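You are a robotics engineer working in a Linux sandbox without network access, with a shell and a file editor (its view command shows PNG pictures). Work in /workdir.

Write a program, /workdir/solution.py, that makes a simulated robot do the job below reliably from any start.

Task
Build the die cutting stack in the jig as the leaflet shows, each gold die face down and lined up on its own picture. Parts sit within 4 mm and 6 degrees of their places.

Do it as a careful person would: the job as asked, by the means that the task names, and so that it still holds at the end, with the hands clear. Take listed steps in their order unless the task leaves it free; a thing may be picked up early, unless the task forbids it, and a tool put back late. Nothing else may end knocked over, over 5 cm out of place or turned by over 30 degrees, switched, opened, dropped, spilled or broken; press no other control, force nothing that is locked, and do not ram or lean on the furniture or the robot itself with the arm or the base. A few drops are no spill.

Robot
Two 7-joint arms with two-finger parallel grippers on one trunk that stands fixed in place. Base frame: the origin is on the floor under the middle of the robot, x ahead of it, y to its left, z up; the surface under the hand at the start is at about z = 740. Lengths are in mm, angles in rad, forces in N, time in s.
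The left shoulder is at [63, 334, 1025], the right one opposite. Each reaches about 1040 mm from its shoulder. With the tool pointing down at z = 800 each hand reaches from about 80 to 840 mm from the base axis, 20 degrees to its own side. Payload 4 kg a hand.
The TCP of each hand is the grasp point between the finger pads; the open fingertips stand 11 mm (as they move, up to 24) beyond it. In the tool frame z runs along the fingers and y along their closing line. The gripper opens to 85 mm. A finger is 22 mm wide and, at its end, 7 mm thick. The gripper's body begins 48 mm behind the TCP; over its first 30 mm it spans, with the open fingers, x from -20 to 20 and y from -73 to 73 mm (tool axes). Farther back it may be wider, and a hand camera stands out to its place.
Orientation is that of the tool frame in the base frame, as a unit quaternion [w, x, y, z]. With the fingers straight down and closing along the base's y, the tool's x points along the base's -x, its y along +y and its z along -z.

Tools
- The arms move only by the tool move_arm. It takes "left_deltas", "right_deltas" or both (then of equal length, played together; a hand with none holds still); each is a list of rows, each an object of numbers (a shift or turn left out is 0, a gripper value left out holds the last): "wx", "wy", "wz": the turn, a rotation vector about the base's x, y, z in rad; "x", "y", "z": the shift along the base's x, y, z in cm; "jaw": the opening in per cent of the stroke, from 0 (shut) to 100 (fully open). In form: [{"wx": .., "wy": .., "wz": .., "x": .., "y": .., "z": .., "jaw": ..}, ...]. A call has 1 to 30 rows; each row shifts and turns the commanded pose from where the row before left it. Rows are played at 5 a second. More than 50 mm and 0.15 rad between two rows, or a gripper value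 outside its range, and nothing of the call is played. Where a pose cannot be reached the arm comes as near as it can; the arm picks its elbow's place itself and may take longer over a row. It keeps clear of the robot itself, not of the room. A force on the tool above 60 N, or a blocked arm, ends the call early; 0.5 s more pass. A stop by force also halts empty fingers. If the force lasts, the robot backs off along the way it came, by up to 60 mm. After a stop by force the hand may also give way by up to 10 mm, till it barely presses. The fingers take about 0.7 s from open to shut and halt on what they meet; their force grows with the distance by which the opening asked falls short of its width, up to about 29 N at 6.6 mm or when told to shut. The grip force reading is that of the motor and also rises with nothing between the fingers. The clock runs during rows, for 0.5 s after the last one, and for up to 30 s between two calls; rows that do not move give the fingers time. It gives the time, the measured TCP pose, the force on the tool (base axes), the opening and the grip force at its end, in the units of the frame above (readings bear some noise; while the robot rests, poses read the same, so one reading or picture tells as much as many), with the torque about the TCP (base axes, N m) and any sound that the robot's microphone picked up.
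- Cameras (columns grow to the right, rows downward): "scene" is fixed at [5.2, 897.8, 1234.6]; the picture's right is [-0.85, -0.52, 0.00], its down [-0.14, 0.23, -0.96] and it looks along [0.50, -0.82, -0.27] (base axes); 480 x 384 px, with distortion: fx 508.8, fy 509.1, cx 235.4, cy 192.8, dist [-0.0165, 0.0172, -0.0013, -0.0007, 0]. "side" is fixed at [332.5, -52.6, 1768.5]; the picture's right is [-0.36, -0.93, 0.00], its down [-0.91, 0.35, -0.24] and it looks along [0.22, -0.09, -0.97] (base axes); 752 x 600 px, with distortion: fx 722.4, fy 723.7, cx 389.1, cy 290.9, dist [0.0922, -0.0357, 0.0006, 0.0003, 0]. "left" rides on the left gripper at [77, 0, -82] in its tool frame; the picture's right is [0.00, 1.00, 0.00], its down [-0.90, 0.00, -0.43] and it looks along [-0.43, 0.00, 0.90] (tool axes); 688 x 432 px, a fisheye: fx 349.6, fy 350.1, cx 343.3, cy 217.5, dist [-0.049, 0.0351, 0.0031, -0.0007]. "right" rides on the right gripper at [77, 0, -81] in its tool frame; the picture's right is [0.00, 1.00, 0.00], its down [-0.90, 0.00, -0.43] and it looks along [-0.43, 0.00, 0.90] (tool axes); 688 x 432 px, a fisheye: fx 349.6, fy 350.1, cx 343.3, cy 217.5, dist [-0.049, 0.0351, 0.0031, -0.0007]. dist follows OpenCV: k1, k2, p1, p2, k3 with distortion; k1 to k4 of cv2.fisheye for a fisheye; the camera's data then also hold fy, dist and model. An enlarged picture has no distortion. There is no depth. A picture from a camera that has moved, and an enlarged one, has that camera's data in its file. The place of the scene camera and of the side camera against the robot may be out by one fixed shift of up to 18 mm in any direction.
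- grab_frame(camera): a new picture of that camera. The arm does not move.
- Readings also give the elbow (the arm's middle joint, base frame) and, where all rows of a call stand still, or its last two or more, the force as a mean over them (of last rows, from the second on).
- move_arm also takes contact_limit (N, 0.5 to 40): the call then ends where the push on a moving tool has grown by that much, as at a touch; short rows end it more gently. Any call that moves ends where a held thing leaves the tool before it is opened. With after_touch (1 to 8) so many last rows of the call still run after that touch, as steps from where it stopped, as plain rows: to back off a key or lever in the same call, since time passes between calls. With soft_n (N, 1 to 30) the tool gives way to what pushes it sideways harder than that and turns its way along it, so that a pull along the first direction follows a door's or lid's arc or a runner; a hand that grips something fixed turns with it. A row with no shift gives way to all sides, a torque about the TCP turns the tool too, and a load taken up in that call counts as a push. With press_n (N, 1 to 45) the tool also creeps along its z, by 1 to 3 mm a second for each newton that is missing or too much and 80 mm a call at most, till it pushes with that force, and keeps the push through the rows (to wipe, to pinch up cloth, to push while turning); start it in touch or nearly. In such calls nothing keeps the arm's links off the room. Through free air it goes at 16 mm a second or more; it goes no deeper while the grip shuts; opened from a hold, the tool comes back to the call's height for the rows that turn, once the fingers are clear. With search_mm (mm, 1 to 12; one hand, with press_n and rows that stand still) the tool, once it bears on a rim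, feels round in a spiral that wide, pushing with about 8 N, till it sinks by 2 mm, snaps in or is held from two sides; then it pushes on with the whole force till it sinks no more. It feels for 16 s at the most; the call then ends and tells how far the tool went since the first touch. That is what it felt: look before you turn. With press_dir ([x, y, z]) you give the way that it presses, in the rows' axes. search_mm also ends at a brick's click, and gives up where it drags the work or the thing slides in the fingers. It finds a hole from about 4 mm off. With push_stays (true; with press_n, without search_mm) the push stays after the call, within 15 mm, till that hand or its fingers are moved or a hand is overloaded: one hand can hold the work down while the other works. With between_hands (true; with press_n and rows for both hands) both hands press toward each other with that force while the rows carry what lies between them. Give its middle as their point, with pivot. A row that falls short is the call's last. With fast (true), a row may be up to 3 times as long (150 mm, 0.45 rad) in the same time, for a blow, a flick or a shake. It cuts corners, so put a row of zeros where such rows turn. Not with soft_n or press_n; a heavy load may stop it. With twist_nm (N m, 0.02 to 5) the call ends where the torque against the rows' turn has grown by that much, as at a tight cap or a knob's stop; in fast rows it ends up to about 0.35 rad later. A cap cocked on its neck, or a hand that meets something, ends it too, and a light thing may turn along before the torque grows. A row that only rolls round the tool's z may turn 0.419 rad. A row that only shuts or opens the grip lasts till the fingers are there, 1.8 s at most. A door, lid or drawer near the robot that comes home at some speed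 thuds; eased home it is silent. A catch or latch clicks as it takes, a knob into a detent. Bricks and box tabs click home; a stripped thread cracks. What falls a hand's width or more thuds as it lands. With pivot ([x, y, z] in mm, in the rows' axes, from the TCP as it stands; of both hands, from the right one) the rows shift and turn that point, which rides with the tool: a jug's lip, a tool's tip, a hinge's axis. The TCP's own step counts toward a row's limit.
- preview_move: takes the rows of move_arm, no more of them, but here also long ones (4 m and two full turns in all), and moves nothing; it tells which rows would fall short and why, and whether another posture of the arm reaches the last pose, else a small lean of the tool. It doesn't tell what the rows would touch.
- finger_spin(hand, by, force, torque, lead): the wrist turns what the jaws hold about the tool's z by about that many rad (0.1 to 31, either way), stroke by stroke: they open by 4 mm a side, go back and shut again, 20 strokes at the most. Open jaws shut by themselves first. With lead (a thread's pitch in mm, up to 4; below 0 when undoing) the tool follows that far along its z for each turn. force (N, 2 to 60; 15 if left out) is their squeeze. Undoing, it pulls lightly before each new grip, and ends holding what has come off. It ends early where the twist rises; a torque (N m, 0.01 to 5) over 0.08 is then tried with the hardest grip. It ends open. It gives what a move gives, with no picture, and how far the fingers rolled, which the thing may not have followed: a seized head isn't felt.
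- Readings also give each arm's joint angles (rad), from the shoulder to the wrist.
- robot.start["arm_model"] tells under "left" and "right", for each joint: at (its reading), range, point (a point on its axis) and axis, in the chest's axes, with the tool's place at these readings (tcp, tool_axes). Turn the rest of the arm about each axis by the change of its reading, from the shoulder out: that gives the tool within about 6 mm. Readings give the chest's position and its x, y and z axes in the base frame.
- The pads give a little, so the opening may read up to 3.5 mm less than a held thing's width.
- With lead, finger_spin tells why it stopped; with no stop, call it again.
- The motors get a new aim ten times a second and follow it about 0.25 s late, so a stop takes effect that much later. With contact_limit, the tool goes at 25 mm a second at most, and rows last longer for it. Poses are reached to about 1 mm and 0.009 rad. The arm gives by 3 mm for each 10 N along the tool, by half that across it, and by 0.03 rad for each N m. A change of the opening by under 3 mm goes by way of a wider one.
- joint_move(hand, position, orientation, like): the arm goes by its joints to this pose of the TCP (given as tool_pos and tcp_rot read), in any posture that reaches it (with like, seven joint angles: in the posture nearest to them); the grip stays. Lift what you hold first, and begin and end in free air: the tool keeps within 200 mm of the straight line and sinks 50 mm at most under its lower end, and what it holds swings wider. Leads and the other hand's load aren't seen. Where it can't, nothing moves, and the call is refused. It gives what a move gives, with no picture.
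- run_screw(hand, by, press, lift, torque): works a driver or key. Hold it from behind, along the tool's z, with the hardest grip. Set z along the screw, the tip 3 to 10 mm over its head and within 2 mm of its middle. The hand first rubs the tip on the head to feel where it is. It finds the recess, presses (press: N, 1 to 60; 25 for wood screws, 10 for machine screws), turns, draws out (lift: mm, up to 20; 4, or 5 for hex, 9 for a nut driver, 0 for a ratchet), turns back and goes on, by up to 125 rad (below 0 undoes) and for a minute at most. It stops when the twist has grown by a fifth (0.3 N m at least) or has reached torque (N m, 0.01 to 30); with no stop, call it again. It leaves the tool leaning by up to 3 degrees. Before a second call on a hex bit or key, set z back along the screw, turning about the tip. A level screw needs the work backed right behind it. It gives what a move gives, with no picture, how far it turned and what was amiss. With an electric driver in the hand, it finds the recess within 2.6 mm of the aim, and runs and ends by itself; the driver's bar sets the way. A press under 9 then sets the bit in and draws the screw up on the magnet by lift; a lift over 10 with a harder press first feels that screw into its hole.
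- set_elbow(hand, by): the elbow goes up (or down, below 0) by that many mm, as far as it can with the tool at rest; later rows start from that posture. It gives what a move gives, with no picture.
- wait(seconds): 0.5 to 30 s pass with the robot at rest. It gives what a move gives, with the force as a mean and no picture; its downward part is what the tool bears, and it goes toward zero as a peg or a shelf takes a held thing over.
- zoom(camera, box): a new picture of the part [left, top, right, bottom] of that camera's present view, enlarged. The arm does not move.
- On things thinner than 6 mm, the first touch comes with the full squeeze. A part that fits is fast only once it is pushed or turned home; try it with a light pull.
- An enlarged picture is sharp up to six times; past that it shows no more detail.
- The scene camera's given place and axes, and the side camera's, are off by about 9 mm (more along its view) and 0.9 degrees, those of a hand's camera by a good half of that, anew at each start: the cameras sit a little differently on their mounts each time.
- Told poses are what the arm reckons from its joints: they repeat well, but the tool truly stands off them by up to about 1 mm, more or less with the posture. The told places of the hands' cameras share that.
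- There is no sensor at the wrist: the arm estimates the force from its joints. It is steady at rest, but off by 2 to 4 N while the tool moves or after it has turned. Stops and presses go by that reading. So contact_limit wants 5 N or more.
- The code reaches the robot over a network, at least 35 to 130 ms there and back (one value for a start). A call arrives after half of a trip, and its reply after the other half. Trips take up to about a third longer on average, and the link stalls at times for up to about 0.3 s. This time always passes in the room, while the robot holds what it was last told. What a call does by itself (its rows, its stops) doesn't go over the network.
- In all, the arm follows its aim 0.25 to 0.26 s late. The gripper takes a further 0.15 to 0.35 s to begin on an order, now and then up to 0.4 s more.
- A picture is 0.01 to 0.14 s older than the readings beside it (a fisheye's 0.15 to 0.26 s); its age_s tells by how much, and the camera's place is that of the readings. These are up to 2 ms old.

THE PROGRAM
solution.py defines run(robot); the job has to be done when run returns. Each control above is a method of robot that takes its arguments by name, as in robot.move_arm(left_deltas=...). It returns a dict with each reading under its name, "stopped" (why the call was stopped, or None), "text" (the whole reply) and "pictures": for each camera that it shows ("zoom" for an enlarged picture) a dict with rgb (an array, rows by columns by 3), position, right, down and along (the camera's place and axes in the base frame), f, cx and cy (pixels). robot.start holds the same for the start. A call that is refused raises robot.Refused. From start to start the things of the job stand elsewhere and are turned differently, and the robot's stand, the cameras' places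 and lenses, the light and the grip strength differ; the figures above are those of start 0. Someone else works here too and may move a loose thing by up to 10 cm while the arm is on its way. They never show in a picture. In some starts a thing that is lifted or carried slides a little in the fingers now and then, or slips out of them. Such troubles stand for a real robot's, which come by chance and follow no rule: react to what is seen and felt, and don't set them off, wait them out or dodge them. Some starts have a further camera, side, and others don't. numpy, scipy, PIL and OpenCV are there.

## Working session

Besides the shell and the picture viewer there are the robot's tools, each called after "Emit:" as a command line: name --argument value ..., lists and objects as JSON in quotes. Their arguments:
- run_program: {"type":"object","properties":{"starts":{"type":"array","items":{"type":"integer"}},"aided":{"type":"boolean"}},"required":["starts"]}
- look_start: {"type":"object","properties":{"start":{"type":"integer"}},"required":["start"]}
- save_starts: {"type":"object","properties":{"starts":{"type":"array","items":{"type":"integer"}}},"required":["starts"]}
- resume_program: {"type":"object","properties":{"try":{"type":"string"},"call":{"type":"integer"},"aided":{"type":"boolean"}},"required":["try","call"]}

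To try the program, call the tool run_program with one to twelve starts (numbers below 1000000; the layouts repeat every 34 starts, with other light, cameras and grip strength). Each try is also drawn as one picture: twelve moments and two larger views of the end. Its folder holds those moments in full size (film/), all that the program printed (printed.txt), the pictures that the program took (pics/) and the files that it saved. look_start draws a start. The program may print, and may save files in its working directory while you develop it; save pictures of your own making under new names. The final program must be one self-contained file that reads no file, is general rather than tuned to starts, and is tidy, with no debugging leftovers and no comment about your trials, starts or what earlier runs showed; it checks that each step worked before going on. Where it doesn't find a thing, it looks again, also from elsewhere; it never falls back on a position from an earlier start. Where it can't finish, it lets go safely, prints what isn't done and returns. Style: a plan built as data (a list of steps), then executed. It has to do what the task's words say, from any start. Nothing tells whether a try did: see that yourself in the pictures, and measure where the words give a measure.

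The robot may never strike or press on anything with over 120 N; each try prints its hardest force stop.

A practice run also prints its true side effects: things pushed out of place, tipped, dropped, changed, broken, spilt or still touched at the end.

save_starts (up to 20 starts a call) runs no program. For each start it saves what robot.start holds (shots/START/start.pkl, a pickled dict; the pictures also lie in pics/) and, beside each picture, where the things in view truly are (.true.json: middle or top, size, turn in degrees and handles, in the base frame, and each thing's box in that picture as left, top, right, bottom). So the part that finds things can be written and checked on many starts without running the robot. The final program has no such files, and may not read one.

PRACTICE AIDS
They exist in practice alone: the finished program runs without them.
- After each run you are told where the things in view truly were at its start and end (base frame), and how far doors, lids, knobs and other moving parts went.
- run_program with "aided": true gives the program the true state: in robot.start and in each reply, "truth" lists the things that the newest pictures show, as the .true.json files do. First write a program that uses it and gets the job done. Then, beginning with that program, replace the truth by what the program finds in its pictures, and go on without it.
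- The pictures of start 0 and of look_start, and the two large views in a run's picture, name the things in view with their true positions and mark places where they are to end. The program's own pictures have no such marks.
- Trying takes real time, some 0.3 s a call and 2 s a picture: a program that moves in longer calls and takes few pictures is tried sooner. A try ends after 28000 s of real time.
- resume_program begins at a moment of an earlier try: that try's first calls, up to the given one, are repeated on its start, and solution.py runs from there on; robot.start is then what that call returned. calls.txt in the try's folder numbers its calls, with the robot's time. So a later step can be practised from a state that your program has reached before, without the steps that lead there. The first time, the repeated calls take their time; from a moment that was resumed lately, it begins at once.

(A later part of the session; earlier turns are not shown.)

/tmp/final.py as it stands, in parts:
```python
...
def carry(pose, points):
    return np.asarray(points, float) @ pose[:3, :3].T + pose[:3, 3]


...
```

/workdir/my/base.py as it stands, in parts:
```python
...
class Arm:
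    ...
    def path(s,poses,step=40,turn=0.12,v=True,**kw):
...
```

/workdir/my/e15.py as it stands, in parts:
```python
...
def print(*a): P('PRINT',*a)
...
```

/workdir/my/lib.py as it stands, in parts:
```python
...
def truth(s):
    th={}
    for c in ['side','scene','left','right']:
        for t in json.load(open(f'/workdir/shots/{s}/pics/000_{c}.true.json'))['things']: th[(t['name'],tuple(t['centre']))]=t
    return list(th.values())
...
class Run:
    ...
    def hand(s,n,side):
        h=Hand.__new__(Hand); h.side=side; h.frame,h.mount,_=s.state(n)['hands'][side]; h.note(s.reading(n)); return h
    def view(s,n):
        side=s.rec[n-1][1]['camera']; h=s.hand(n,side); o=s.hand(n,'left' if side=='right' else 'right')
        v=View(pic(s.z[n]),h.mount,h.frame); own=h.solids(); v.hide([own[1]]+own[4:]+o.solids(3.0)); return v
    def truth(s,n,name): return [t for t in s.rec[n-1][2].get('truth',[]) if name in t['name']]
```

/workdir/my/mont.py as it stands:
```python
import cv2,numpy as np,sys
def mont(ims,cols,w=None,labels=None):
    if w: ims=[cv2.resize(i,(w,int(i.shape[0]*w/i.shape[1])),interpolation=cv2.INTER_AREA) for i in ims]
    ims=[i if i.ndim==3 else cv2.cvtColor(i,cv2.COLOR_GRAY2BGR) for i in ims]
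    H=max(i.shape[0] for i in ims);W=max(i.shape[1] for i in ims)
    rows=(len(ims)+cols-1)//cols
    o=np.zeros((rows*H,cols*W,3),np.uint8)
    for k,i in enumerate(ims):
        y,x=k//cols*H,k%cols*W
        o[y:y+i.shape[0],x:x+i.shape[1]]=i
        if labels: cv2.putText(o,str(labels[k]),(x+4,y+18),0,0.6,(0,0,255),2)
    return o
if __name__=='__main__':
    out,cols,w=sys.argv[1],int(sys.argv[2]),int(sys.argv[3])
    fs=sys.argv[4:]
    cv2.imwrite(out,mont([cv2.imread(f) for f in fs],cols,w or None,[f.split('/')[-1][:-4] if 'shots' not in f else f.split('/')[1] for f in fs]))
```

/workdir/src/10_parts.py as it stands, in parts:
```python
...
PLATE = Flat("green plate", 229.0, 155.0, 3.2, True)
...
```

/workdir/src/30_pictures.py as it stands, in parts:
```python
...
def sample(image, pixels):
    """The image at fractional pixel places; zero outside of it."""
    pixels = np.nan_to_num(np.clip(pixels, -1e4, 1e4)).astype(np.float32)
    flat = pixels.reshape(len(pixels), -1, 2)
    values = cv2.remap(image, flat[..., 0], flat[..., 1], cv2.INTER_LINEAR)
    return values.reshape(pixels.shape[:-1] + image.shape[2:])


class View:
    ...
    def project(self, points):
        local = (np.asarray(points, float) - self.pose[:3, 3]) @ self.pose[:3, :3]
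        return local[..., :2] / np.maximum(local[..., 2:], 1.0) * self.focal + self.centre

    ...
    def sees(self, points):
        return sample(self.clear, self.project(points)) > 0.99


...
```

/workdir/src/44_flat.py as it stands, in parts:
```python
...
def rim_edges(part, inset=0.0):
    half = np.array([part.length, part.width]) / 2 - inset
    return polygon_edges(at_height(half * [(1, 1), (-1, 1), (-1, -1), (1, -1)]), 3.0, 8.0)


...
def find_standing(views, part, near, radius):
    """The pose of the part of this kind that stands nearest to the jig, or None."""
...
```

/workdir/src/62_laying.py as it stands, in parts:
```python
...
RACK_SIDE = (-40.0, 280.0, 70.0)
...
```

Emit:
run_program --starts '[19,443,444,446,447,449,450,452,453,455,456,458]'

```text
start 19: the program ran to its end; ended at 650 s after 356 calls; force stops 0; side effects: none; picture: runs/049_start19/film.png
truly, at the start (base frame, mm): green cutting plate middle [675.0, 155.0, 827.0], turned -98.0 degrees; garden topper sheet middle [667.0, 105.0, 826.0], turned -98.0 degrees; wild rose die middle [572.0, -469.0, 776.0], turned -88.0 degrees; butterfly die middle [774.0, -398.0, 776.0], turned -163.0 degrees; tulip die middle [601.0, -403.0, 776.0], turned -88.0 degrees; heart die middle [642.0, -497.0, 776.0], turned -140.0 degrees; teacup die middle [630.0, -337.0, 776.0], turned -78.0 degrees; bow die middle [672.0, -433.0, 776.0], turned -128.0 degrees; bluebird die middle [716.0, -532.0, 776.0], turned -93.0 degrees; oak leaf die middle [700.0, -367.0, 776.0], turned -108.0 degrees; gift tag die middle [746.0, -466.0, 776.0], turned -123.0 degrees; milky shim middle [682.0, 204.0, 827.0], turned -98.0 degrees; green cutting plate middle [689.0, 254.0, 827.0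], turned -98.0 degrees; die board middle [673.0, -434.0, 758.0], turned -113.0 degrees; plate rack middle [678.0, 177.0, 759.0], turned -98.0 degrees
truly, at the end (base frame, mm): green cutting plate middle [684.0, -110.0, 792.0], turned -90.0 degrees; garden topper sheet middle [683.0, -110.0, 793.0], turned -90.0 degrees; wild rose die middle [731.0, -62.0, 794.0], turned -91.0 degrees; butterfly die middle [731.0, -109.0, 794.0], turned -110.0 degrees; tulip die middle [731.0, -159.0, 794.0], turned -76.0 degrees; heart die middle [681.0, -62.0, 794.0], turned -104.0 degrees; teacup die middle [684.0, -111.0, 794.0], turned -90.0 degrees; bow die middle [683.0, -160.0, 794.0], turned -80.0 degrees; bluebird die middle [635.0, -63.0, 794.0], turned -89.0 degrees; oak leaf die middle [635.0, -108.0, 794.0], turned -126.0 degrees; gift tag die middle [638.0, -156.0, 794.0], turned -65.0 degrees; milky shim middle [683.0, -109.0, 795.0], turned -90.0 degrees; green cutting plate middle [683.0, -110.0, 797.0], turned -90.0 degrees; die board middle [673.0, -434.0, 758.0], turned -113.0 degrees
The stack is built.

start 443: the program ran to its end; ended at 656 s after 362 calls; force stops 0; side effects: none; picture: runs/049_start443/film.png
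truly, at the start (base frame, mm): green cutting plate middle [710.0, 177.0, 827.0], turned -61.0 degrees; garden topper sheet middle [734.0, 133.0, 826.0], turned -61.0 degrees; wild rose die middle [602.0, -402.0, 776.0], turned -66.0 degrees; butterfly die middle [760.0, -259.0, 776.0], turned -141.0 degrees; tulip die middle [603.0, -330.0, 776.0], turned -66.0 degrees; heart die middle [678.0, -401.0, 776.0], turned -118.0 degrees; teacup die middle [604.0, -258.0, 776.0], turned -56.0 degrees; bow die middle [680.0, -330.0, 776.0], turned -106.0 degrees; bluebird die middle [760.0, -404.0, 776.0], turned -71.0 degrees; oak leaf die middle [680.0, -259.0, 776.0], turned -86.0 degrees; gift tag die middle [761.0, -332.0, 776.0], turned -101.0 degrees; milky shim middle [686.0, 221.0, 827.0], turned -61.0 degrees; green cutting plate middle [662.0, 264.0, 827.0], turned -61.0 degrees
truly, at the end (base frame, mm): green cutting plate middle [732.0, -109.0, 792.0], turned -90.0 degrees; garden topper sheet middle [734.0, -110.0, 793.0], turned -90.0 degrees; wild rose die middle [781.0, -62.0, 794.0], turned -90.0 degrees; butterfly die middle [781.0, -108.0, 794.0], turned -110.0 degrees; tulip die middle [781.0, -157.0, 794.0], turned -75.0 degrees; heart die middle [732.0, -61.0, 794.0], turned -103.0 degrees; teacup die middle [735.0, -110.0, 794.0], turned -90.0 degrees; bow die middle [733.0, -159.0, 794.0], turned -81.0 degrees; bluebird die middle [684.0, -63.0, 794.0], turned -88.0 degrees; oak leaf die middle [685.0, -108.0, 794.0], turned -124.0 degrees; gift tag die middle [688.0, -155.0, 794.0], turned -65.0 degrees; milky shim middle [732.0, -109.0, 795.0], turned -90.0 degrees; green cutting plate middle [732.0, -109.0, 797.0], turned -90.0 degrees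; die board middle [682.0, -331.0, 758.0], turned -91.0 degrees
Trying to lay the topper sheet: stopped in row 8 (left hand): the held thing left the tool
The stack is built.

start 444: the program ran to its end; ended at 605 s after 336 calls; force stops 0; side effects: none; picture: runs/049_start444/film.png
truly, at the start (base frame, mm): green cutting plate middle [685.0, 86.0, 827.0], turned -83.0 degrees; garden topper sheet middle [691.0, 36.0, 826.0], turned -83.0 degrees; wild rose die middle [568.0, -473.0, 776.0], turned -61.0 degrees; butterfly die middle [714.0, -317.0, 776.0], turned -136.0 degrees; tulip die middle [563.0, -402.0, 776.0], turned -61.0 degrees; heart die middle [643.0, -466.0, 776.0], turned -113.0 degrees; teacup die middle [558.0, -330.0, 776.0], turned -51.0 degrees; bow die middle [640.0, -395.0, 776.0], turned -101.0 degrees; bluebird die middle [725.0, -462.0, 776.0], turned -66.0 degrees; oak leaf die middle [634.0, -324.0, 776.0], turned -81.0 degrees; gift tag die middle [721.0, -390.0, 776.0], turned -96.0 degrees; milky shim middle [678.0, 135.0, 827.0], turned -83.0 degrees; green cutting plate middle [672.0, 185.0, 827.0], turned -83.0 degrees; die board middle [642.0, -395.0, 758.0], turned -86.0 degrees; plate rack middle [682.0, 108.0, 759.0], turned -83.0 degrees
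truly, at the end (base frame, mm): green cutting plate middle [633.0, -159.0, 797.0], turned -90.0 degrees; garden topper sheet middle [632.0, -160.0, 793.0], turned -90.0 degrees; wild rose die middle [679.0, -112.0, 794.0], turned -90.0 degrees; butterfly die middle [680.0, -159.0, 794.0], turned -110.0 degrees; tulip die middle [680.0, -208.0, 794.0], turned -75.0 degrees; heart die middle [631.0, -112.0, 794.0], turned -103.0 degrees; teacup die middle [632.0, -160.0, 794.0], turned -90.0 degrees; bow die middle [632.0, -208.0, 794.0], turned -80.0 degrees; bluebird die middle [585.0, -113.0, 794.0], turned -88.0 degrees; oak leaf die middle [585.0, -159.0, 794.0], turned -127.0 degrees; gift tag die middle [586.0, -207.0, 794.0], turned -65.0 degrees; milky shim middle [633.0, -159.0, 795.0], turned -90.0 degrees; green cutting plate middle [633.0, -159.0, 792.0], turned -90.0 degrees; die board middle [642.0, -395.0, 758.0], turned -86.0 degrees
The stack is built.

start 446: the program ran to its end; ended at 706 s after 392 calls; force stops 0; side effects: none; picture: runs/049_start446/film.png
truly, at the start (base frame, mm): green cutting plate middle [696.0, 66.0, 827.0], turned -111.0 degrees; garden topper sheet middle [678.0, 19.0, 826.0], turned -111.0 degrees; wild rose die middle [551.0, -517.0, 776.0], turned -69.0 degrees; butterfly die middle [718.0, -383.0, 776.0], turned -144.0 degrees; tulip die middle [557.0, -445.0, 776.0], turned -69.0 degrees; heart die middle [627.0, -520.0, 776.0], turned -121.0 degrees; teacup die middle [562.0, -374.0, 776.0], turned -59.0 degrees; bow die middle [634.0, -450.0, 776.0], turned -109.0 degrees; bluebird die middle [709.0, -528.0, 776.0], turned -74.0 degrees; oak leaf die middle [638.0, -378.0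, 776.0], turned -89.0 degrees; gift tag die middle [714.0, -456.0, 776.0], turned -104.0 degrees; milky shim middle [714.0, 112.0, 827.0], turned -111.0 degrees; green cutting plate middle [732.0, 159.0, 827.0], turned -111.0 degrees; die board middle [635.0, -450.0, 758.0], turned -94.0 degrees; plate rack middle [704.0, 87.0, 759.0], turned -111.0 degrees
truly, at the end (base frame, mm): green cutting plate middle [733.0, -209.0, 792.0], turned -90.0 degrees; garden topper sheet middle [732.0, -210.0, 793.0], turned -90.0 degrees; wild rose die middle [780.0, -161.0, 794.0], turned -90.0 degrees; butterfly die middle [781.0, -207.0, 794.0], turned -110.0 degrees; tulip die middle [779.0, -257.0, 794.0], turned -75.0 degrees; heart die middle [731.0, -161.0, 794.0], turned -104.0 degrees; teacup die middle [732.0, -208.0, 794.0], turned -89.0 degrees; bow die middle [732.0, -258.0, 794.0], turned -80.0 degrees; bluebird die middle [684.0, -163.0, 794.0], turned -88.0 degrees; oak leaf die middle [684.0, -208.0, 794.0], turned -124.0 degrees; gift tag die middle [686.0, -256.0, 794.0], turned -65.0 degrees; milky shim middle [733.0, -209.0, 795.0], turned -90.0 degrees; green cutting plate middle [733.0, -210.0, 797.0], turned -90.0 degrees; die board middle [635.0, -450.0, 758.0], turned -94.0 degrees
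Trying to lay the shim: the milky shim is no longer where it was
The stack is built.

start 447: the program ran to its end; ended at 668 s after 359 calls; force stops 0; side effects: none; picture: runs/049_start447/film.png
truly, at the start (base frame, mm): green cutting plate middle [619.0, 60.0, 827.0], turned -100.0 degrees; garden topper sheet middle [610.0, 10.0, 826.0], turned -100.0 degrees; wild rose die middle [565.0, -537.0, 776.0], turned -77.0 degrees; butterfly die middle [750.0, -429.0, 776.0], turned -152.0 degrees; tulip die middle [581.0, -467.0, 776.0], turned -77.0 degrees; heart die middle [640.0, -551.0, 776.0], turned -129.0 degrees; teacup die middle [597.0, -397.0, 776.0], turned -67.0 degrees; bow die middle [657.0, -483.0, 776.0], turned -117.0 degrees; bluebird die middle [719.0, -571.0, 776.0], turned -82.0 degrees; oak leaf die middle [671.0, -413.0, 776.0], turned -97.0 degrees; gift tag die middle [736.0, -501.0, 776.0], turned -112.0 degrees; milky shim middle [628.0, 109.0, 827.0], turned -100.0 degrees; green cutting plate middle [636.0, 158.0, 827.0], turned -100.0 degrees; plate rack middle [623.0, 82.0, 759.0], turned -100.0 degrees; die board middle [658.0, -483.0, 758.0], turned -102.0 degrees
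truly, at the end (base frame, mm): green cutting plate middle [683.0, -160.0, 792.0], turned -90.0 degrees; garden topper sheet middle [682.0, -161.0, 793.0], turned -90.0 degrees; wild rose die middle [729.0, -113.0, 794.0], turned -90.0 degrees; butterfly die middle [730.0, -159.0, 794.0], turned -110.0 degrees; tulip die middle [730.0, -209.0, 794.0], turned -74.0 degrees; heart die middle [681.0, -112.0, 794.0], turned -104.0 degrees; teacup die middle [682.0, -160.0, 794.0], turned -90.0 degrees; bow die middle [682.0, -209.0, 794.0], turned -80.0 degrees; bluebird die middle [634.0, -114.0, 794.0], turned -89.0 degrees; oak leaf die middle [634.0, -159.0, 794.0], turned -127.0 degrees; gift tag die middle [637.0, -208.0, 794.0], turned -66.0 degrees; milky shim middle [682.0, -159.0, 795.0], turned -90.0 degrees; green cutting plate middle [683.0, -159.0, 797.0], turned -90.0 degrees; die board middle [658.0, -483.0, 758.0], turned -102.0 degrees
The stack is built.

start 449: the program ran to its end; ended at 659 s after 371 calls; force stops 0; side effects: none; picture: runs/049_start449/film.png
truly, at the start (base frame, mm): green cutting plate middle [713.0, 86.0, 827.0], turned -80.0 degrees; garden topper sheet middle [721.0, 36.0, 826.0], turned -80.0 degrees; wild rose die middle [583.0, -547.0, 776.0], turned -47.0 degrees; butterfly die middle [688.0, -361.0, 776.0], turned -122.0 degrees; tulip die middle [561.0, -478.0, 776.0], turned -47.0 degrees; heart die middle [654.0, -522.0, 776.0], turned -99.0 degrees; teacup die middle [540.0, -409.0, 776.0], turned -37.0 degrees; bow die middle [635.0, -454.0, 776.0], turned -87.0 degrees; bluebird die middle [733.0, -499.0, 776.0], turned -52.0 degrees; oak leaf die middle [612.0, -386.0, 776.0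], turned -67.0 degrees; gift tag die middle [712.0, -430.0, 776.0], turned -82.0 degrees; milky shim middle [704.0, 135.0, 827.0], turned -80.0 degrees; green cutting plate middle [695.0, 184.0, 827.0], turned -80.0 degrees; die board middle [636.0, -454.0, 758.0], turned -72.0 degrees; plate rack middle [709.0, 108.0, 759.0], turned -80.0 degrees
truly, at the end (base frame, mm): green cutting plate middle [684.0, -159.0, 792.0], turned -90.0 degrees; garden topper sheet middle [683.0, -159.0, 793.0], turned -90.0 degrees; wild rose die middle [731.0, -111.0, 794.0], turned -90.0 degrees; butterfly die middle [730.0, -156.0, 794.0], turned -110.0 degrees; tulip die middle [730.0, -206.0, 794.0], turned -75.0 degrees; heart die middle [681.0, -110.0, 794.0], turned -103.0 degrees; teacup die middle [683.0, -160.0, 794.0], turned -91.0 degrees; bow die middle [682.0, -207.0, 794.0], turned -79.0 degrees; bluebird die middle [634.0, -112.0, 794.0], turned -90.0 degrees; oak leaf die middle [634.0, -156.0, 794.0], turned -125.0 degrees; gift tag die middle [637.0, -205.0, 794.0], turned -65.0 degrees; milky shim middle [682.0, -159.0, 795.0], turned -90.0 degrees; green cutting plate middle [682.0, -159.0, 797.0], turned -90.0 degrees; die board middle [636.0, -454.0, 758.0], turned -72.0 degrees
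The stack is built.

start 450: the program ran to its end; ended at 638 s after 357 calls; force stops 0; side effects: none; picture: runs/049_start450/film.png
truly, at the start (base frame, mm): green cutting plate middle [684.0, 245.0, 827.0], turned -71.0 degrees; garden topper sheet middle [700.0, 197.0, 826.0], turned -71.0 degrees; wild rose die middle [582.0, -309.0, 776.0], turned -83.0 degrees; butterfly die middle [776.0, -220.0, 776.0], turned -158.0 degrees; tulip die middle [605.0, -241.0, 776.0], turned -83.0 degrees; heart die middle [655.0, -330.0, 776.0], turned -135.0 degrees; teacup die middle [628.0, -172.0, 776.0], turned -73.0 degrees; bow die middle [679.0, -264.0, 776.0], turned -123.0 degrees; bluebird die middle [732.0, -358.0, 776.0], turned -88.0 degrees; oak leaf die middle [700.0, -196.0, 776.0], turned -103.0 degrees; gift tag die middle [755.0, -290.0, 776.0], turned -118.0 degrees; milky shim middle [668.0, 292.0, 827.0], turned -71.0 degrees; green cutting plate middle [652.0, 340.0, 827.0], turned -71.0 degrees; die board middle [680.0, -265.0, 758.0], turned -108.0 degrees
truly, at the end (base frame, mm): green cutting plate middle [733.0, -9.0, 792.0], turned -90.0 degrees; garden topper sheet middle [733.0, -9.0, 793.0], turned -90.0 degrees; wild rose die middle [782.0, 39.0, 794.0], turned -90.0 degrees; butterfly die middle [780.0, -7.0, 794.0], turned -111.0 degrees; tulip die middle [779.0, -57.0, 794.0], turned -75.0 degrees; heart die middle [730.0, 40.0, 794.0], turned -103.0 degrees; teacup die middle [733.0, -10.0, 794.0], turned -90.0 degrees; bow die middle [733.0, -58.0, 794.0], turned -79.0 degrees; bluebird die middle [684.0, 39.0, 794.0], turned -89.0 degrees; oak leaf die middle [685.0, -7.0, 794.0], turned -127.0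 degrees; gift tag die middle [687.0, -55.0, 794.0], turned -65.0 degrees; milky shim middle [734.0, -9.0, 795.0], turned -90.0 degrees; green cutting plate middle [733.0, -9.0, 797.0], turned -90.0 degrees
The stack is built.

start 452: the program ran to its end; ended at 633 s after 365 calls; force stops 0; side effects: none; picture: runs/049_start452/film.png
truly, at the start (base frame, mm): green cutting plate middle [595.0, 187.0, 827.0], turned -98.0 degrees; garden topper sheet middle [588.0, 138.0, 826.0], turned -98.0 degrees; wild rose die middle [523.0, -371.0, 776.0], turned -91.0 degrees; butterfly die middle [728.0, -312.0, 776.0], turned -166.0 degrees; tulip die middle [555.0, -307.0, 776.0], turned -91.0 degrees; heart die middle [591.0, -403.0, 776.0], turned -143.0 degrees; teacup die middle [588.0, -243.0, 776.0], turned -81.0 degrees; bow die middle [625.0, -341.0, 776.0], turned -131.0 degrees; bluebird die middle [663.0, -442.0, 776.0], turned -96.0 degrees; oak leaf die middle [656.0, -277.0, 776.0], turned -111.0 degrees; gift tag die middle [697.0, -378.0, 776.0], turned -126.0 degrees; milky shim middle [603.0, 237.0, 827.0], turned -98.0 degrees; green cutting plate middle [610.0, 286.0, 827.0], turned -98.0 degrees; die board middle [626.0, -342.0, 758.0], turned -116.0 degrees; plate rack middle [599.0, 210.0, 759.0], turned -98.0 degrees
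truly, at the end (base frame, mm): green cutting plate middle [633.0, -59.0, 792.0], turned -90.0 degrees; garden topper sheet middle [633.0, -59.0, 793.0], turned -90.0 degrees; wild rose die middle [682.0, -12.0, 794.0], turned -90.0 degrees; butterfly die middle [680.0, -58.0, 794.0], turned -111.0 degrees; tulip die middle [681.0, -106.0, 794.0], turned -75.0 degrees; heart die middle [631.0, -9.0, 794.0], turned -104.0 degrees; teacup die middle [634.0, -59.0, 794.0], turned -90.0 degrees; bow die middle [633.0, -108.0, 794.0], turned -80.0 degrees; bluebird die middle [587.0, -12.0, 794.0], turned -89.0 degrees; oak leaf die middle [585.0, -58.0, 794.0], turned -127.0 degrees; gift tag die middle [588.0, -105.0, 794.0], turned -65.0 degrees; milky shim middle [633.0, -59.0, 795.0], turned -90.0 degrees; green cutting plate middle [633.0, -60.0, 797.0], turned -90.0 degrees; die board middle [626.0, -342.0, 758.0], turned -116.0 degrees; ink cube middle [548.0, -660.0, 750.0], turned -100.0 degrees; plate rack middle [599.0, 210.0, 759.0], turned -98.0 degrees
The stack is built.

start 453: the program ran to its end; ended at 601 s after 335 calls; force stops 0; side effects: none; picture: runs/049_start453/film.png
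truly, at the start (base frame, mm): green cutting plate middle [567.0, 273.0, 827.0], turned -91.0 degrees; garden topper sheet middle [566.0, 223.0, 826.0], turned -91.0 degrees; wild rose die middle [534.0, -335.0, 776.0], turned -86.0 degrees; butterfly die middle [732.0, -255.0, 776.0], turned -161.0 degrees; tulip die middle [560.0, -268.0, 776.0], turned -86.0 degrees; heart die middle [605.0, -359.0, 776.0], turned -138.0 degrees; teacup die middle [586.0, -200.0, 776.0], turned -76.0 degrees; bow die middle [632.0, -294.0, 776.0], turned -126.0 degrees; bluebird die middle [681.0, -391.0, 776.0], turned -91.0 degrees; oak leaf die middle [657.0, -227.0, 776.0], turned -106.0 degrees; gift tag die middle [708.0, -323.0, 776.0], turned -121.0 degrees; milky shim middle [568.0, 323.0, 827.0], turned -91.0 degrees; green cutting plate middle [569.0, 373.0, 827.0], turned -91.0 degrees; plate rack middle [567.0, 296.0, 759.0], turned -91.0 degrees; die board middle [634.0, -295.0, 758.0], turned -111.0 degrees
truly, at the end (base frame, mm): green cutting plate middle [634.0, -9.0, 792.0], turned -90.0 degrees; garden topper sheet middle [634.0, -9.0, 793.0], turned -90.0 degrees; wild rose die middle [681.0, 38.0, 794.0], turned -90.0 degrees; butterfly die middle [681.0, -7.0, 794.0], turned -110.0 degrees; tulip die middle [681.0, -56.0, 794.0], turned -76.0 degrees; heart die middle [632.0, 40.0, 794.0], turned -102.0 degrees; teacup die middle [634.0, -9.0, 794.0], turned -90.0 degrees; bow die middle [633.0, -58.0, 794.0], turned -80.0 degrees; bluebird die middle [585.0, 38.0, 794.0], turned -88.0 degrees; oak leaf die middle [586.0, -7.0, 794.0], turned -128.0 degrees; gift tag die middle [588.0, -54.0, 794.0], turned -66.0 degrees; milky shim middle [633.0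, -9.0, 795.0], turned -90.0 degrees; green cutting plate middle [633.0, -9.0, 797.0], turned -90.0 degrees; plate rack middle [567.0, 296.0, 759.0], turned -91.0 degrees; ink cube middle [548.0, -610.0, 750.0], turned -100.0 degrees; die board middle [634.0, -295.0, 758.0], turned -111.0 degrees
The stack is built.

start 455: the program ran to its end; ended at 633 s after 349 calls; force stops 0; side effects: none; picture: runs/049_start455/film.png
truly, at the start (base frame, mm): green cutting plate middle [648.0, 39.0, 827.0], turned -81.0 degrees; garden topper sheet middle [656.0, -10.0, 826.0], turned -81.0 degrees; wild rose die middle [575.0, -534.0, 776.0], turned -60.0 degrees; butterfly die middle [720.0, -377.0, 776.0], turned -135.0 degrees; tulip die middle [569.0, -462.0, 776.0], turned -60.0 degrees; heart die middle [650.0, -526.0, 776.0], turned -112.0 degrees; teacup die middle [564.0, -390.0, 776.0], turned -50.0 degrees; bow die middle [646.0, -455.0, 776.0], turned -100.0 degrees; bluebird die middle [732.0, -522.0, 776.0], turned -65.0 degrees; oak leaf die middle [640.0, -384.0, 776.0], turned -80.0 degrees; gift tag die middle [727.0, -450.0, 776.0], turned -95.0 degrees; milky shim middle [640.0, 88.0, 827.0], turned -81.0 degrees; green cutting plate middle [631.0, 138.0, 827.0], turned -81.0 degrees; plate rack middle [644.0, 61.0, 759.0], turned -81.0 degrees; die board middle [648.0, -456.0, 758.0], turned -85.0 degrees
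truly, at the end (base frame, mm): green cutting plate middle [683.0, -159.0, 792.0], turned -90.0 degrees; garden topper sheet middle [684.0, -159.0, 793.0], turned -90.0 degrees; wild rose die middle [731.0, -112.0, 794.0], turned -89.0 degrees; butterfly die middle [730.0, -158.0, 794.0], turned -109.0 degrees; tulip die middle [730.0, -207.0, 794.0], turned -75.0 degrees; heart die middle [681.0, -110.0, 794.0], turned -102.0 degrees; teacup die middle [684.0, -161.0, 794.0], turned -90.0 degrees; bow die middle [684.0, -208.0, 794.0], turned -80.0 degrees; bluebird die middle [635.0, -111.0, 794.0], turned -88.0 degrees; oak leaf die middle [634.0, -158.0, 794.0], turned -126.0 degrees; gift tag die middle [637.0, -205.0, 794.0], turned -64.0 degrees; milky shim middle [683.0, -159.0, 795.0], turned -90.0 degrees; green cutting plate middle [683.0, -159.0, 797.0], turned -90.0 degrees; die board middle [648.0, -456.0, 758.0], turned -85.0 degrees
The stack is built.

start 456: the program ran to its end; ended at 640 s after 350 calls; force stops 0; side effects: none; picture: runs/049_start456/film.png
truly, at the start (base frame, mm): green cutting plate middle [519.0, 69.0, 827.0], turned -102.0 degrees; garden topper sheet middle [508.0, 20.0, 826.0], turned -102.0 degrees; wild rose die middle [470.0, -523.0, 776.0], turned -73.0 degrees; butterfly die middle [646.0, -401.0, 776.0], turned -148.0 degrees; tulip die middle [481.0, -451.0, 776.0], turned -73.0 degrees; heart die middle [546.0, -531.0, 776.0], turned -125.0 degrees; teacup die middle [491.0, -380.0, 776.0], turned -63.0 degrees; bow die middle [557.0, -461.0, 776.0], turned -113.0 degrees; bluebird die middle [627.0, -545.0, 776.0], turned -78.0 degrees; oak leaf die middle [567.0, -391.0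, 776.0], turned -93.0 degrees; gift tag die middle [637.0, -473.0, 776.0], turned -108.0 degrees; milky shim middle [529.0, 118.0, 827.0], turned -102.0 degrees; green cutting plate middle [540.0, 166.0, 827.0], turned -102.0 degrees; plate rack middle [523.0, 91.0, 759.0], turned -102.0 degrees; die board middle [559.0, -462.0, 758.0], turned -98.0 degrees; sequin tin middle [608.0, -755.0, 751.0], turned -90.0 degrees
truly, at the end (base frame, mm): green cutting plate middle [583.0, -159.0, 792.0], turned -90.0 degrees; garden topper sheet middle [583.0, -159.0, 793.0], turned -90.0 degrees; wild rose die middle [630.0, -110.0, 794.0], turned -90.0 degrees; butterfly die middle [630.0, -157.0, 794.0], turned -110.0 degrees; tulip die middle [630.0, -206.0, 794.0], turned -75.0 degrees; heart die middle [581.0, -110.0, 794.0], turned -103.0 degrees; teacup die middle [584.0, -159.0, 794.0], turned -90.0 degrees; bow die middle [582.0, -208.0, 794.0], turned -80.0 degrees; bluebird die middle [534.0, -111.0, 794.0], turned -90.0 degrees; oak leaf die middle [535.0, -157.0, 794.0], turned -127.0 degrees; gift tag die middle [536.0, -205.0, 794.0], turned -63.0 degrees; milky shim middle [583.0, -159.0, 795.0], turned -90.0 degrees; green cutting plate middle [583.0, -159.0, 797.0], turned -90.0 degrees; die board middle [559.0, -462.0, 758.0], turned -98.0 degrees
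The stack is built.

start 458: the program ran to its end; ended at 619 s after 326 calls; force stops 0; side effects: none; picture: runs/049_start458/film.png
truly, at the start (base frame, mm): green cutting plate middle [672.0, 140.0, 827.0], turned -103.0 degrees; garden topper sheet middle [661.0, 91.0, 826.0], turned -103.0 degrees; wild rose die middle [575.0, -434.0, 776.0], turned -67.0 degrees; butterfly die middle [736.0, -295.0, 776.0], turned -142.0 degrees; tulip die middle [577.0, -362.0, 776.0], turned -67.0 degrees; heart die middle [650.0, -434.0, 776.0], turned -119.0 degrees; teacup die middle [580.0, -290.0, 776.0], turned -57.0 degrees; bow die middle [655.0, -364.0, 776.0], turned -107.0 degrees; bluebird die middle [732.0, -440.0, 776.0], turned -72.0 degrees; oak leaf die middle [656.0, -293.0, 776.0], turned -87.0 degrees; gift tag die middle [735.0, -367.0, 776.0], turned -102.0 degrees; milky shim middle [683.0, 189.0, 827.0], turned -103.0 degrees; green cutting plate middle [694.0, 238.0, 827.0], turned -103.0 degrees; die board middle [656.0, -364.0, 758.0], turned -92.0 degrees
truly, at the end (base frame, mm): green cutting plate middle [683.0, -59.0, 792.0], turned -90.0 degrees; garden topper sheet middle [683.0, -59.0, 793.0], turned -90.0 degrees; wild rose die middle [731.0, -13.0, 794.0], turned -90.0 degrees; butterfly die middle [731.0, -57.0, 794.0], turned -110.0 degrees; tulip die middle [730.0, -106.0, 794.0], turned -76.0 degrees; heart die middle [681.0, -10.0, 794.0], turned -104.0 degrees; teacup die middle [683.0, -61.0, 794.0], turned -90.0 degrees; bow die middle [682.0, -108.0, 794.0], turned -80.0 degrees; bluebird die middle [634.0, -12.0, 794.0], turned -88.0 degrees; oak leaf die middle [635.0, -57.0, 794.0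], turned -127.0 degrees; gift tag die middle [637.0, -104.0, 794.0], turned -66.0 degrees; milky shim middle [683.0, -59.0, 795.0], turned -90.0 degrees; green cutting plate middle [683.0, -60.0, 797.0], turned -90.0 degrees; die board middle [656.0, -364.0, 758.0], turned -92.0 degrees
The stack is built.
```

```bash
cd /workdir; cat > my/t.py <<'E'
import sys; sys.path.insert(0,'my')
import lib
from lib import *
lib.DEBUG=lambda *a: print(*a) if a[0]=='tint' else None
R=Run('048_start19')
for n in (131,135,139): print(n,find_standing([R.view(n-1),R.view(n)],PLATE,RACK_SIDE,230) is not None)
E
python3 my/t.py; grep -B14 "PRINT Trying" runs/049_start446/log.txt; grep -A14 "PRINT Trying" runs/049_start446/log.txt | tail -13; grep -A75 "STEP.*lay the top" runs/049_start19/log.txt | grep "tint\|1.   [01].* 1. " | head -20
```

```text
tint [0.39 0.05]
131 False
tint [0.37 0.09]
135 False
tint [0.39 0.04]
139 False
  298 standing milky shim [-135.31  220.06   37.77] [0.51 0.1  0.4  0.17 0.   0.  ]
  298 tint [0.29 0.36]
  302 standing milky shim [ -2.23 369.57  37.25] [1. 1. 1. 1. 1. 1.]
  302 standing milky shim [-13.5  321.8   37.28] [1.   1.   0.17 1.   0.73 0.  ]
  302 standing milky shim [-28.24 434.9   37.68] [0.6  0.   0.07 0.17 0.04 0.27]
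  302 standing milky shim [ 33.28 355.11  37.26] [0.83 0.85 0.   0.   0.33 0.  ]
  302 standing milky shim [ 35.41 303.14  37.31] [0.75 0.75 0.   0.   0.23 0.1 ]
  302 standing milky shim [-65.92 440.2   37.56] [0.13 0.22 0.13 0.   0.   0.  ]
  302 standing milky shim [-55.24 388.7   37.31] [0.77 0.74 0.9  0.   0.   0.  ]
  302 standing milky shim [ -0.73 446.47  37.46] [0.04 0.62 0.1  0.27 0.   0.8 ]
  302 tint [0.3  0.37]
  302 tint [-0.04  0.04]
  305 standing milky shim [-13.4  321.91  37.2 ] [1.  1.  0.8 1.  0.5 0. ]
  308 standing milky shim [-14.66 318.93  37.28] [0.93 0.81 0.97 1.   0.   0.53]
PRINT Trying to lay the shim: the milky shim is no longer where it was
  320 standing milky shim [ -1.19 370.77  37.2 ] [0.71 1.   1.   1.   1.   1.  ]
  320 standing milky shim [-17.43 323.46  37.52] [1.   1.   0.6  1.   0.57 0.17]
  320 standing milky shim [-39.87 384.04  37.35] [0.57 0.82 0.   0.2  0.   0.  ]
  320 standing milky shim [ 38.18 355.12  37.28] [0.71 0.83 0.   0.   0.27 0.  ]
  320 standing milky shim [-70.88 397.1   37.44] [0.55 0.67 0.   0.   0.   0.  ]
  320 standing milky shim [ 30.88 304.96  37.52] [0.78 0.78 0.   0.   0.13 0.13]
  320 standing milky shim [-55.68 337.96  37.55] [0.85 0.85 0.2  0.   0.   0.  ]
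  320 standing milky shim [-133.59  119.34   37.59] [0.03 0.01 0.   0.13 0.   0.  ]
  320 tint [0.37 0.37]
  320 tint [-0.04  0.05]
  323 standing milky shim [-17.74 323.66  37.52] [1.   1.   1.   1.   0.   0.97]
  326 standing milky shim [-17.68 323.28  37.54] [1.   1.   1.   1.   0.   0.77]
  327 gripped left 0.7 [-0.5 -1.8  1.1]
  74 standing topper sheet [-32.67 370.04  35.8 ] [1.   1.   0.23 0.07 1.   1.  ]
  74 standing topper sheet [ 28.91 312.56  36.03] [1.   1.   0.37 1.   0.37 0.13]
  74 standing topper sheet [-39.94 322.83  36.02] [1.   1.   0.43 0.07 0.9  1.  ]
  74 standing topper sheet [ 44.52 358.75  35.98] [1.   1.   1.   1.   0.07 0.03]
  74 standing topper sheet [167.25 237.9   36.07] [0.74 1.   0.   0.   0.13 1.  ]
  311 standing green plate [  6.49 365.68  37.37] [1.   0.06 1.   0.97 1.   0.97]
  311 tint [0.39 0.05]
  315 standing green plate [  7.19 364.95  37.34] [0.99 0.39 1.   0.97 1.   1.  ]
  315 tint [0.36 0.14]
  318 standing green plate [  6.87 365.12  37.29] [1.   0.27 1.   1.   1.   1.  ]
  342 tint [0.41 0.41]
```

```bash
cd /workdir && cat > my/marg2.py <<'E'
import glob,re,numpy as np,collections,sys
D=collections.defaultdict(list); T=[]
for f in sorted(glob.glob('runs/0*_start*/log.txt')):
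    run=f.split('/')[1].replace('_start',':')
    if int(run[:3])<int(sys.argv[1]): continue
    first=set(); key=None; step=''
    L=open(f).read().split('\n')
    for i,l in enumerate(L):
        w=l.split()
        if l.startswith('STEP'): step=' '.join(w[2:-2])
        if len(w)<3 or not w[0].isdigit(): continue
        if w[1]=='spot':
            k=(w[0],w[2],w[-3],w[-2]); key=None
            if k not in first:
                first.add(k); key=f"r{w[-3]} {w[-2]} {'chk' if 'check' in step else ''}"; D['share '+key].append((float(w[-1]),run,w[0],w[-4]))
        elif w[1]=='plain' and key: D['plain '+key].append((float(w[-1]),run,w[0],w[-2]))
        elif w[1]=='print': D['print'].append((float(w[-1]),run,w[0],''))
        elif w[1]=='tint':
            t=np.array(re.findall(r'\[(.*?)\]',l)[0].split(),float); T.append((' laid ' in L[i+1],t,run,w[0]))
for k,v in sorted(D.items()):
    v.sort()
    if k=='print': print(k,sorted(x[0] for x in v if 0.4<x[0]<0.85)); continue
    print(k,len(v),'med',v[len(v)//2][0],' '.join(f'{a}@{r}#{n}{d}' for a,r,n,d in v[:5]))
for laid in (False,True):
    for green in (True,False):
        v=[x for x in T if x[0]==laid and (x[1].max()>0.15)==green]
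        for nm,f in (('min',np.min),('max',np.max)):
            v.sort(key=lambda x:f(x[1])*(1 if green else -1)); print('tint laid',laid,'green',green,nm,len(v),[(x[1].tolist(),x[2],x[3]) for x in v[:5]])
E
python3 my/marg2.py 49
```

```text
Traceback (most recent call last):
  File "/workdir/my/marg2.py", line 15, in <module>
    first.add(k); key=f"r{w[-3]} {w[-2]} {'chk' if 'check' in step else ''}"; D['share '+key].append((float(w[-1]),run,w[0],w[-4]))
                                                                                                      ~~~~~^^^^^^^
ValueError: could not convert string to float: 'True'
```

```bash
cd /workdir && grep -n "DEBUG" src/42_dies.py src/35_search.py; sed -i "s/if w\[1\]=='spot':/if w[1]=='spot' and w[-1] in ('True','False'): continue\n        if w[1]=='spot':/" my/marg2.py; grep -m8 "spot\|plain" runs/049_start19/log.txt; python3 my/marg2.py 49
```

```text
src/42_dies.py:31:    DEBUG('plain', name, (norm(rim - inside, axis=1) < norm(rim - outside, axis=1)).mean())
src/42_dies.py:38:        DEBUG('spot', name, six(inv(near) @ seen.pose)[[0, 1, 5]], seen.share, is_plain(view, name, seen.pose))
src/42_dies.py:39:        DEBUG('spot', name, radius, 'strength' in options, seen.share)
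  112 plain tulip 1.0
  112 spot tulip [-43.64 -11.58 -89.03] 0.97 True
  112 spot tulip 260 False 0.97
  112 plain tulip 1.0
  114 plain tulip 1.0
  114 spot tulip [-0.29  0.48  0.21] 0.97 True
  114 spot tulip 15 False 0.97
  114 plain tulip 1.0
plain r15 False  216 med 1.0 0.96@049:19#132butterfly 0.96@049:447#198teacup 0.97@049:449#133butterfly 0.97@049:453#132butterfly 0.97@049:458#163bow
plain r260 False  216 med 1.0 0.99@049:450#170bow 0.99@049:452#162bow 1.0@049:19#112tulip 1.0@049:19#114tulip 1.0@049:19#127butterfly
plain r30 True  244 med 1.0 0.96@049:455#258tulip 0.98@049:452#258tulip 1.0@049:19#127butterfly 1.0@049:19#127tulip 1.0@049:19#143butterfly
plain r30 True chk 49 med 1.0 0.62@049:452#277tag 0.67@049:449#285bow 0.69@049:449#285bow 0.69@049:450#271tag 0.69@049:452#259bow
plain r4 False  216 med 1.0 0.83@049:449#217tag 0.96@049:19#132butterfly 0.96@049:447#198teacup 0.97@049:446#217heart 0.97@049:449#133butterfly
plain r8 False  215 med 1.0 0.78@049:449#217tag 0.97@049:446#217heart 0.98@049:19#204heart 0.98@049:443#185bow 0.98@049:446#177bow
plain r8 True chk 427 med 1.0 0.66@049:452#355bow 0.69@049:452#277tag 0.7@049:452#355bow 0.7@049:455#258bow 0.73@049:452#259bow
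print [0.81, 0.82, 0.82, 0.82, 0.82, 0.83, 0.83, 0.83, 0.84, 0.84]
share r15 False  108 med 1.0 0.95@049:449#130butterfly 0.97@049:19#114tulip 0.97@049:452#114tulip 0.97@049:452#242bluebird 0.97@049:453#235bluebird
share r260 False  108 med 0.98 0.7@049:453#188heart 0.74@049:453#173teacup 0.76@049:453#158bow 0.77@049:446#224tag 0.77@049:456#199heart
share r30 True  122 med 1.0 0.65@049:19#226tag 0.79@049:452#224tag 0.81@049:19#234tag 0.9@049:450#229tag 0.95@049:453#218tag
share r30 True chk 27 med 0.99 0.25@049:450#271tag 0.26@049:452#277tag 0.33@049:449#285bow 0.42@049:452#259bow 0.6@049:450#262bow
share r4 False  108 med 1.0 0.82@049:449#213tag 0.84@049:19#201heart 0.85@049:19#239leaf 0.88@049:455#213tag 0.89@049:443#265bluebird
share r8 False  108 med 1.0 0.62@049:449#217tag 0.94@049:450#222tag 0.95@049:452#217tag 0.97@049:19#136butterfly 0.97@049:456#137butterfly
share r8 True chk 224 med 1.0 0.04@049:452#277tag 0.2@049:452#258bow 0.2@049:455#258bow 0.21@049:450#271tag 0.34@049:455#339bow
tint laid False green True min 54 [([-0.03, 0.2], '049:19', '36'), ([-0.03, 0.18], '049:19', '278'), ([-0.0, 0.39], '049:455', '304'), ([0.02, 0.41], '049:455', '36'), ([0.39, 0.05], '049:19', '311')]
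tint laid False green True max 54 [([-0.03, 0.18], '049:19', '278'), ([-0.03, 0.2], '049:19', '36'), ([0.34, 0.32], '049:456', '278'), ([0.34, 0.32], '049:456', '311'), ([0.29, 0.35], '049:455', '36')]
tint laid False green False min 23 [([-0.0, 0.01], '049:450', '36'), ([-0.01, 0.0], '049:450', '285'), ([-0.01, 0.0], '049:453', '36'), ([-0.02, 0.04], '049:443', '36'), ([-0.02, 0.03], '049:443', '290')]
tint laid False green False max 23 [([-0.04, 0.14], '049:449', '299'), ([-0.03, 0.07], '049:446', '36'), ([-0.03, 0.07], '049:449', '36'), ([-0.04, 0.05], '049:446', '320'), ([-0.02, 0.04], '049:443', '36')]
tint laid True green True min 24 [([0.23, 0.17], '049:19', '63'), ([0.24, 0.17], '049:447', '63'), ([0.25, 0.39], '049:452', '63'), ([0.26, 0.3], '049:453', '63'), ([0.3, 0.38], '049:452', '351')]
tint laid True green True max 24 [([0.23, 0.17], '049:19', '63'), ([0.24, 0.17], '049:447', '63'), ([0.26, 0.3], '049:453', '63'), ([0.3, 0.38], '049:452', '351'), ([0.25, 0.39], '049:452', '63')]
tint laid True green False min 12 [([0.03, 0.02], '049:443', '317'), ([0.02, 0.03], '049:458', '281'), ([0.01, 0.03], '049:449', '326'), ([0.03, 0.01], '049:450', '312'), ([0.01, 0.0], '049:19', '305')]
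tint laid True green False max 12 [([0.04, -0.01], '049:453', '290'), ([0.03, 0.02], '049:443', '317'), ([0.02, 0.03], '049:458', '281'), ([0.01, 0.03], '049:449', '326'), ([0.03, 0.01], '049:450', '312')]
```

```bash
cd /workdir && cat > my/t2.py <<'E'
import sys; sys.path.insert(0,'my')
from lib import *
A=pickle.load(open('my/stand0.pkl','rb'))+pickle.load(open('my/stand1.pkl','rb'))
O={'plate':[],'shim':[]}; Rs={}
for run,n,p,res in A:
    R=Rs.get(run) or Run(run); Rs={run:R}; s=int(run.split('start')[1])%34
    views=[R.view(n-1),R.view(n)]; F=R.hand(n,'left').frame; T=[t for t in truth(s) if 'shim' in t['name'] or 'green' in t['name']]
    for pose,share,ok in res[0]:
        t=min(T,key=lambda t:norm((F@pose)[:3,3]-t['centre']))
        if norm((F@pose)[:3,3]-t['centre'])>8 or share<0.5: continue
        row=[]
        for inset in (1.25,3,6):
            rim=carry(pose,rim_edges(PLATE,inset)[:,:3]); pts=rim[rim[:,2]>rim[:,2].max()-5]
            for v in views:
                c=sample(v.rgb,v.project(pts))[v.sees(pts)]; row.append(np.median((c[:,1]-c[:,0])/(c[:,1]+10)))
        O['shim' if 'shim' in t['name'] else 'plate'].append((np.array(row),run,n))
pickle.dump(O,open('my/tints.pkl','wb'))
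for k,v in O.items():
    a=np.array([x[0] for x in v]); print(k,len(a)); print(np.percentile(a,[0,1,5,50,95,99,100],axis=0))
    for nm,f in (('mean',a[:,:2].mean(1)),('min',a[:,:2].min(1)),('min3',a[:,2:4].min(1))): print(nm,np.sort(f)[:6],np.sort(f)[-6:])
E
python3 my/t2.py
```

```text
plate 335
[[0.06 0.04 0.06 0.2  0.06 0.19]
 [0.13 0.05 0.12 0.22 0.09 0.19]
 [0.28 0.25 0.29 0.25 0.2  0.2 ]
 [0.36 0.37 0.35 0.34 0.32 0.25]
 [0.39 0.43 0.38 0.41 0.37 0.32]
 [0.41 0.46 0.4  0.44 0.39 0.37]
 [0.42 0.48 0.4  0.45 0.4  0.4 ]]
mean [0.17 0.2  0.21 0.22 0.22 0.22] [0.41 0.42 0.42 0.42 0.43 0.43]
min [0.04 0.04 0.04 0.05 0.06 0.06] [0.4  0.4  0.4  0.41 0.41 0.41]
min3 [0.06 0.07 0.08 0.09 0.19 0.2 ] [0.38 0.38 0.38 0.39 0.39 0.4 ]
shim 161
[[-0.15 -0.05 -0.14 -0.06 -0.14 -0.01]
 [-0.14 -0.04 -0.13 -0.05 -0.13 -0.01]
 [-0.1  -0.03 -0.09 -0.02 -0.09  0.02]
 [-0.04  0.02 -0.04  0.04 -0.04  0.09]
 [-0.    0.07 -0.    0.11 -0.    0.14]
 [ 0.03  0.19  0.03  0.14  0.04  0.17]
 [ 0.05  0.22  0.05  0.16  0.06  0.19]]
mean [-0.08 -0.07 -0.07 -0.06 -0.06 -0.06] [0.05 0.06 0.07 0.07 0.09 0.09]
min [-0.15 -0.14 -0.13 -0.11 -0.11 -0.11] [0.   0.   0.   0.01 0.04 0.05]
min3 [-0.14 -0.14 -0.13 -0.1  -0.1  -0.09] [0.   0.   0.   0.02 0.05 0.05]
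```

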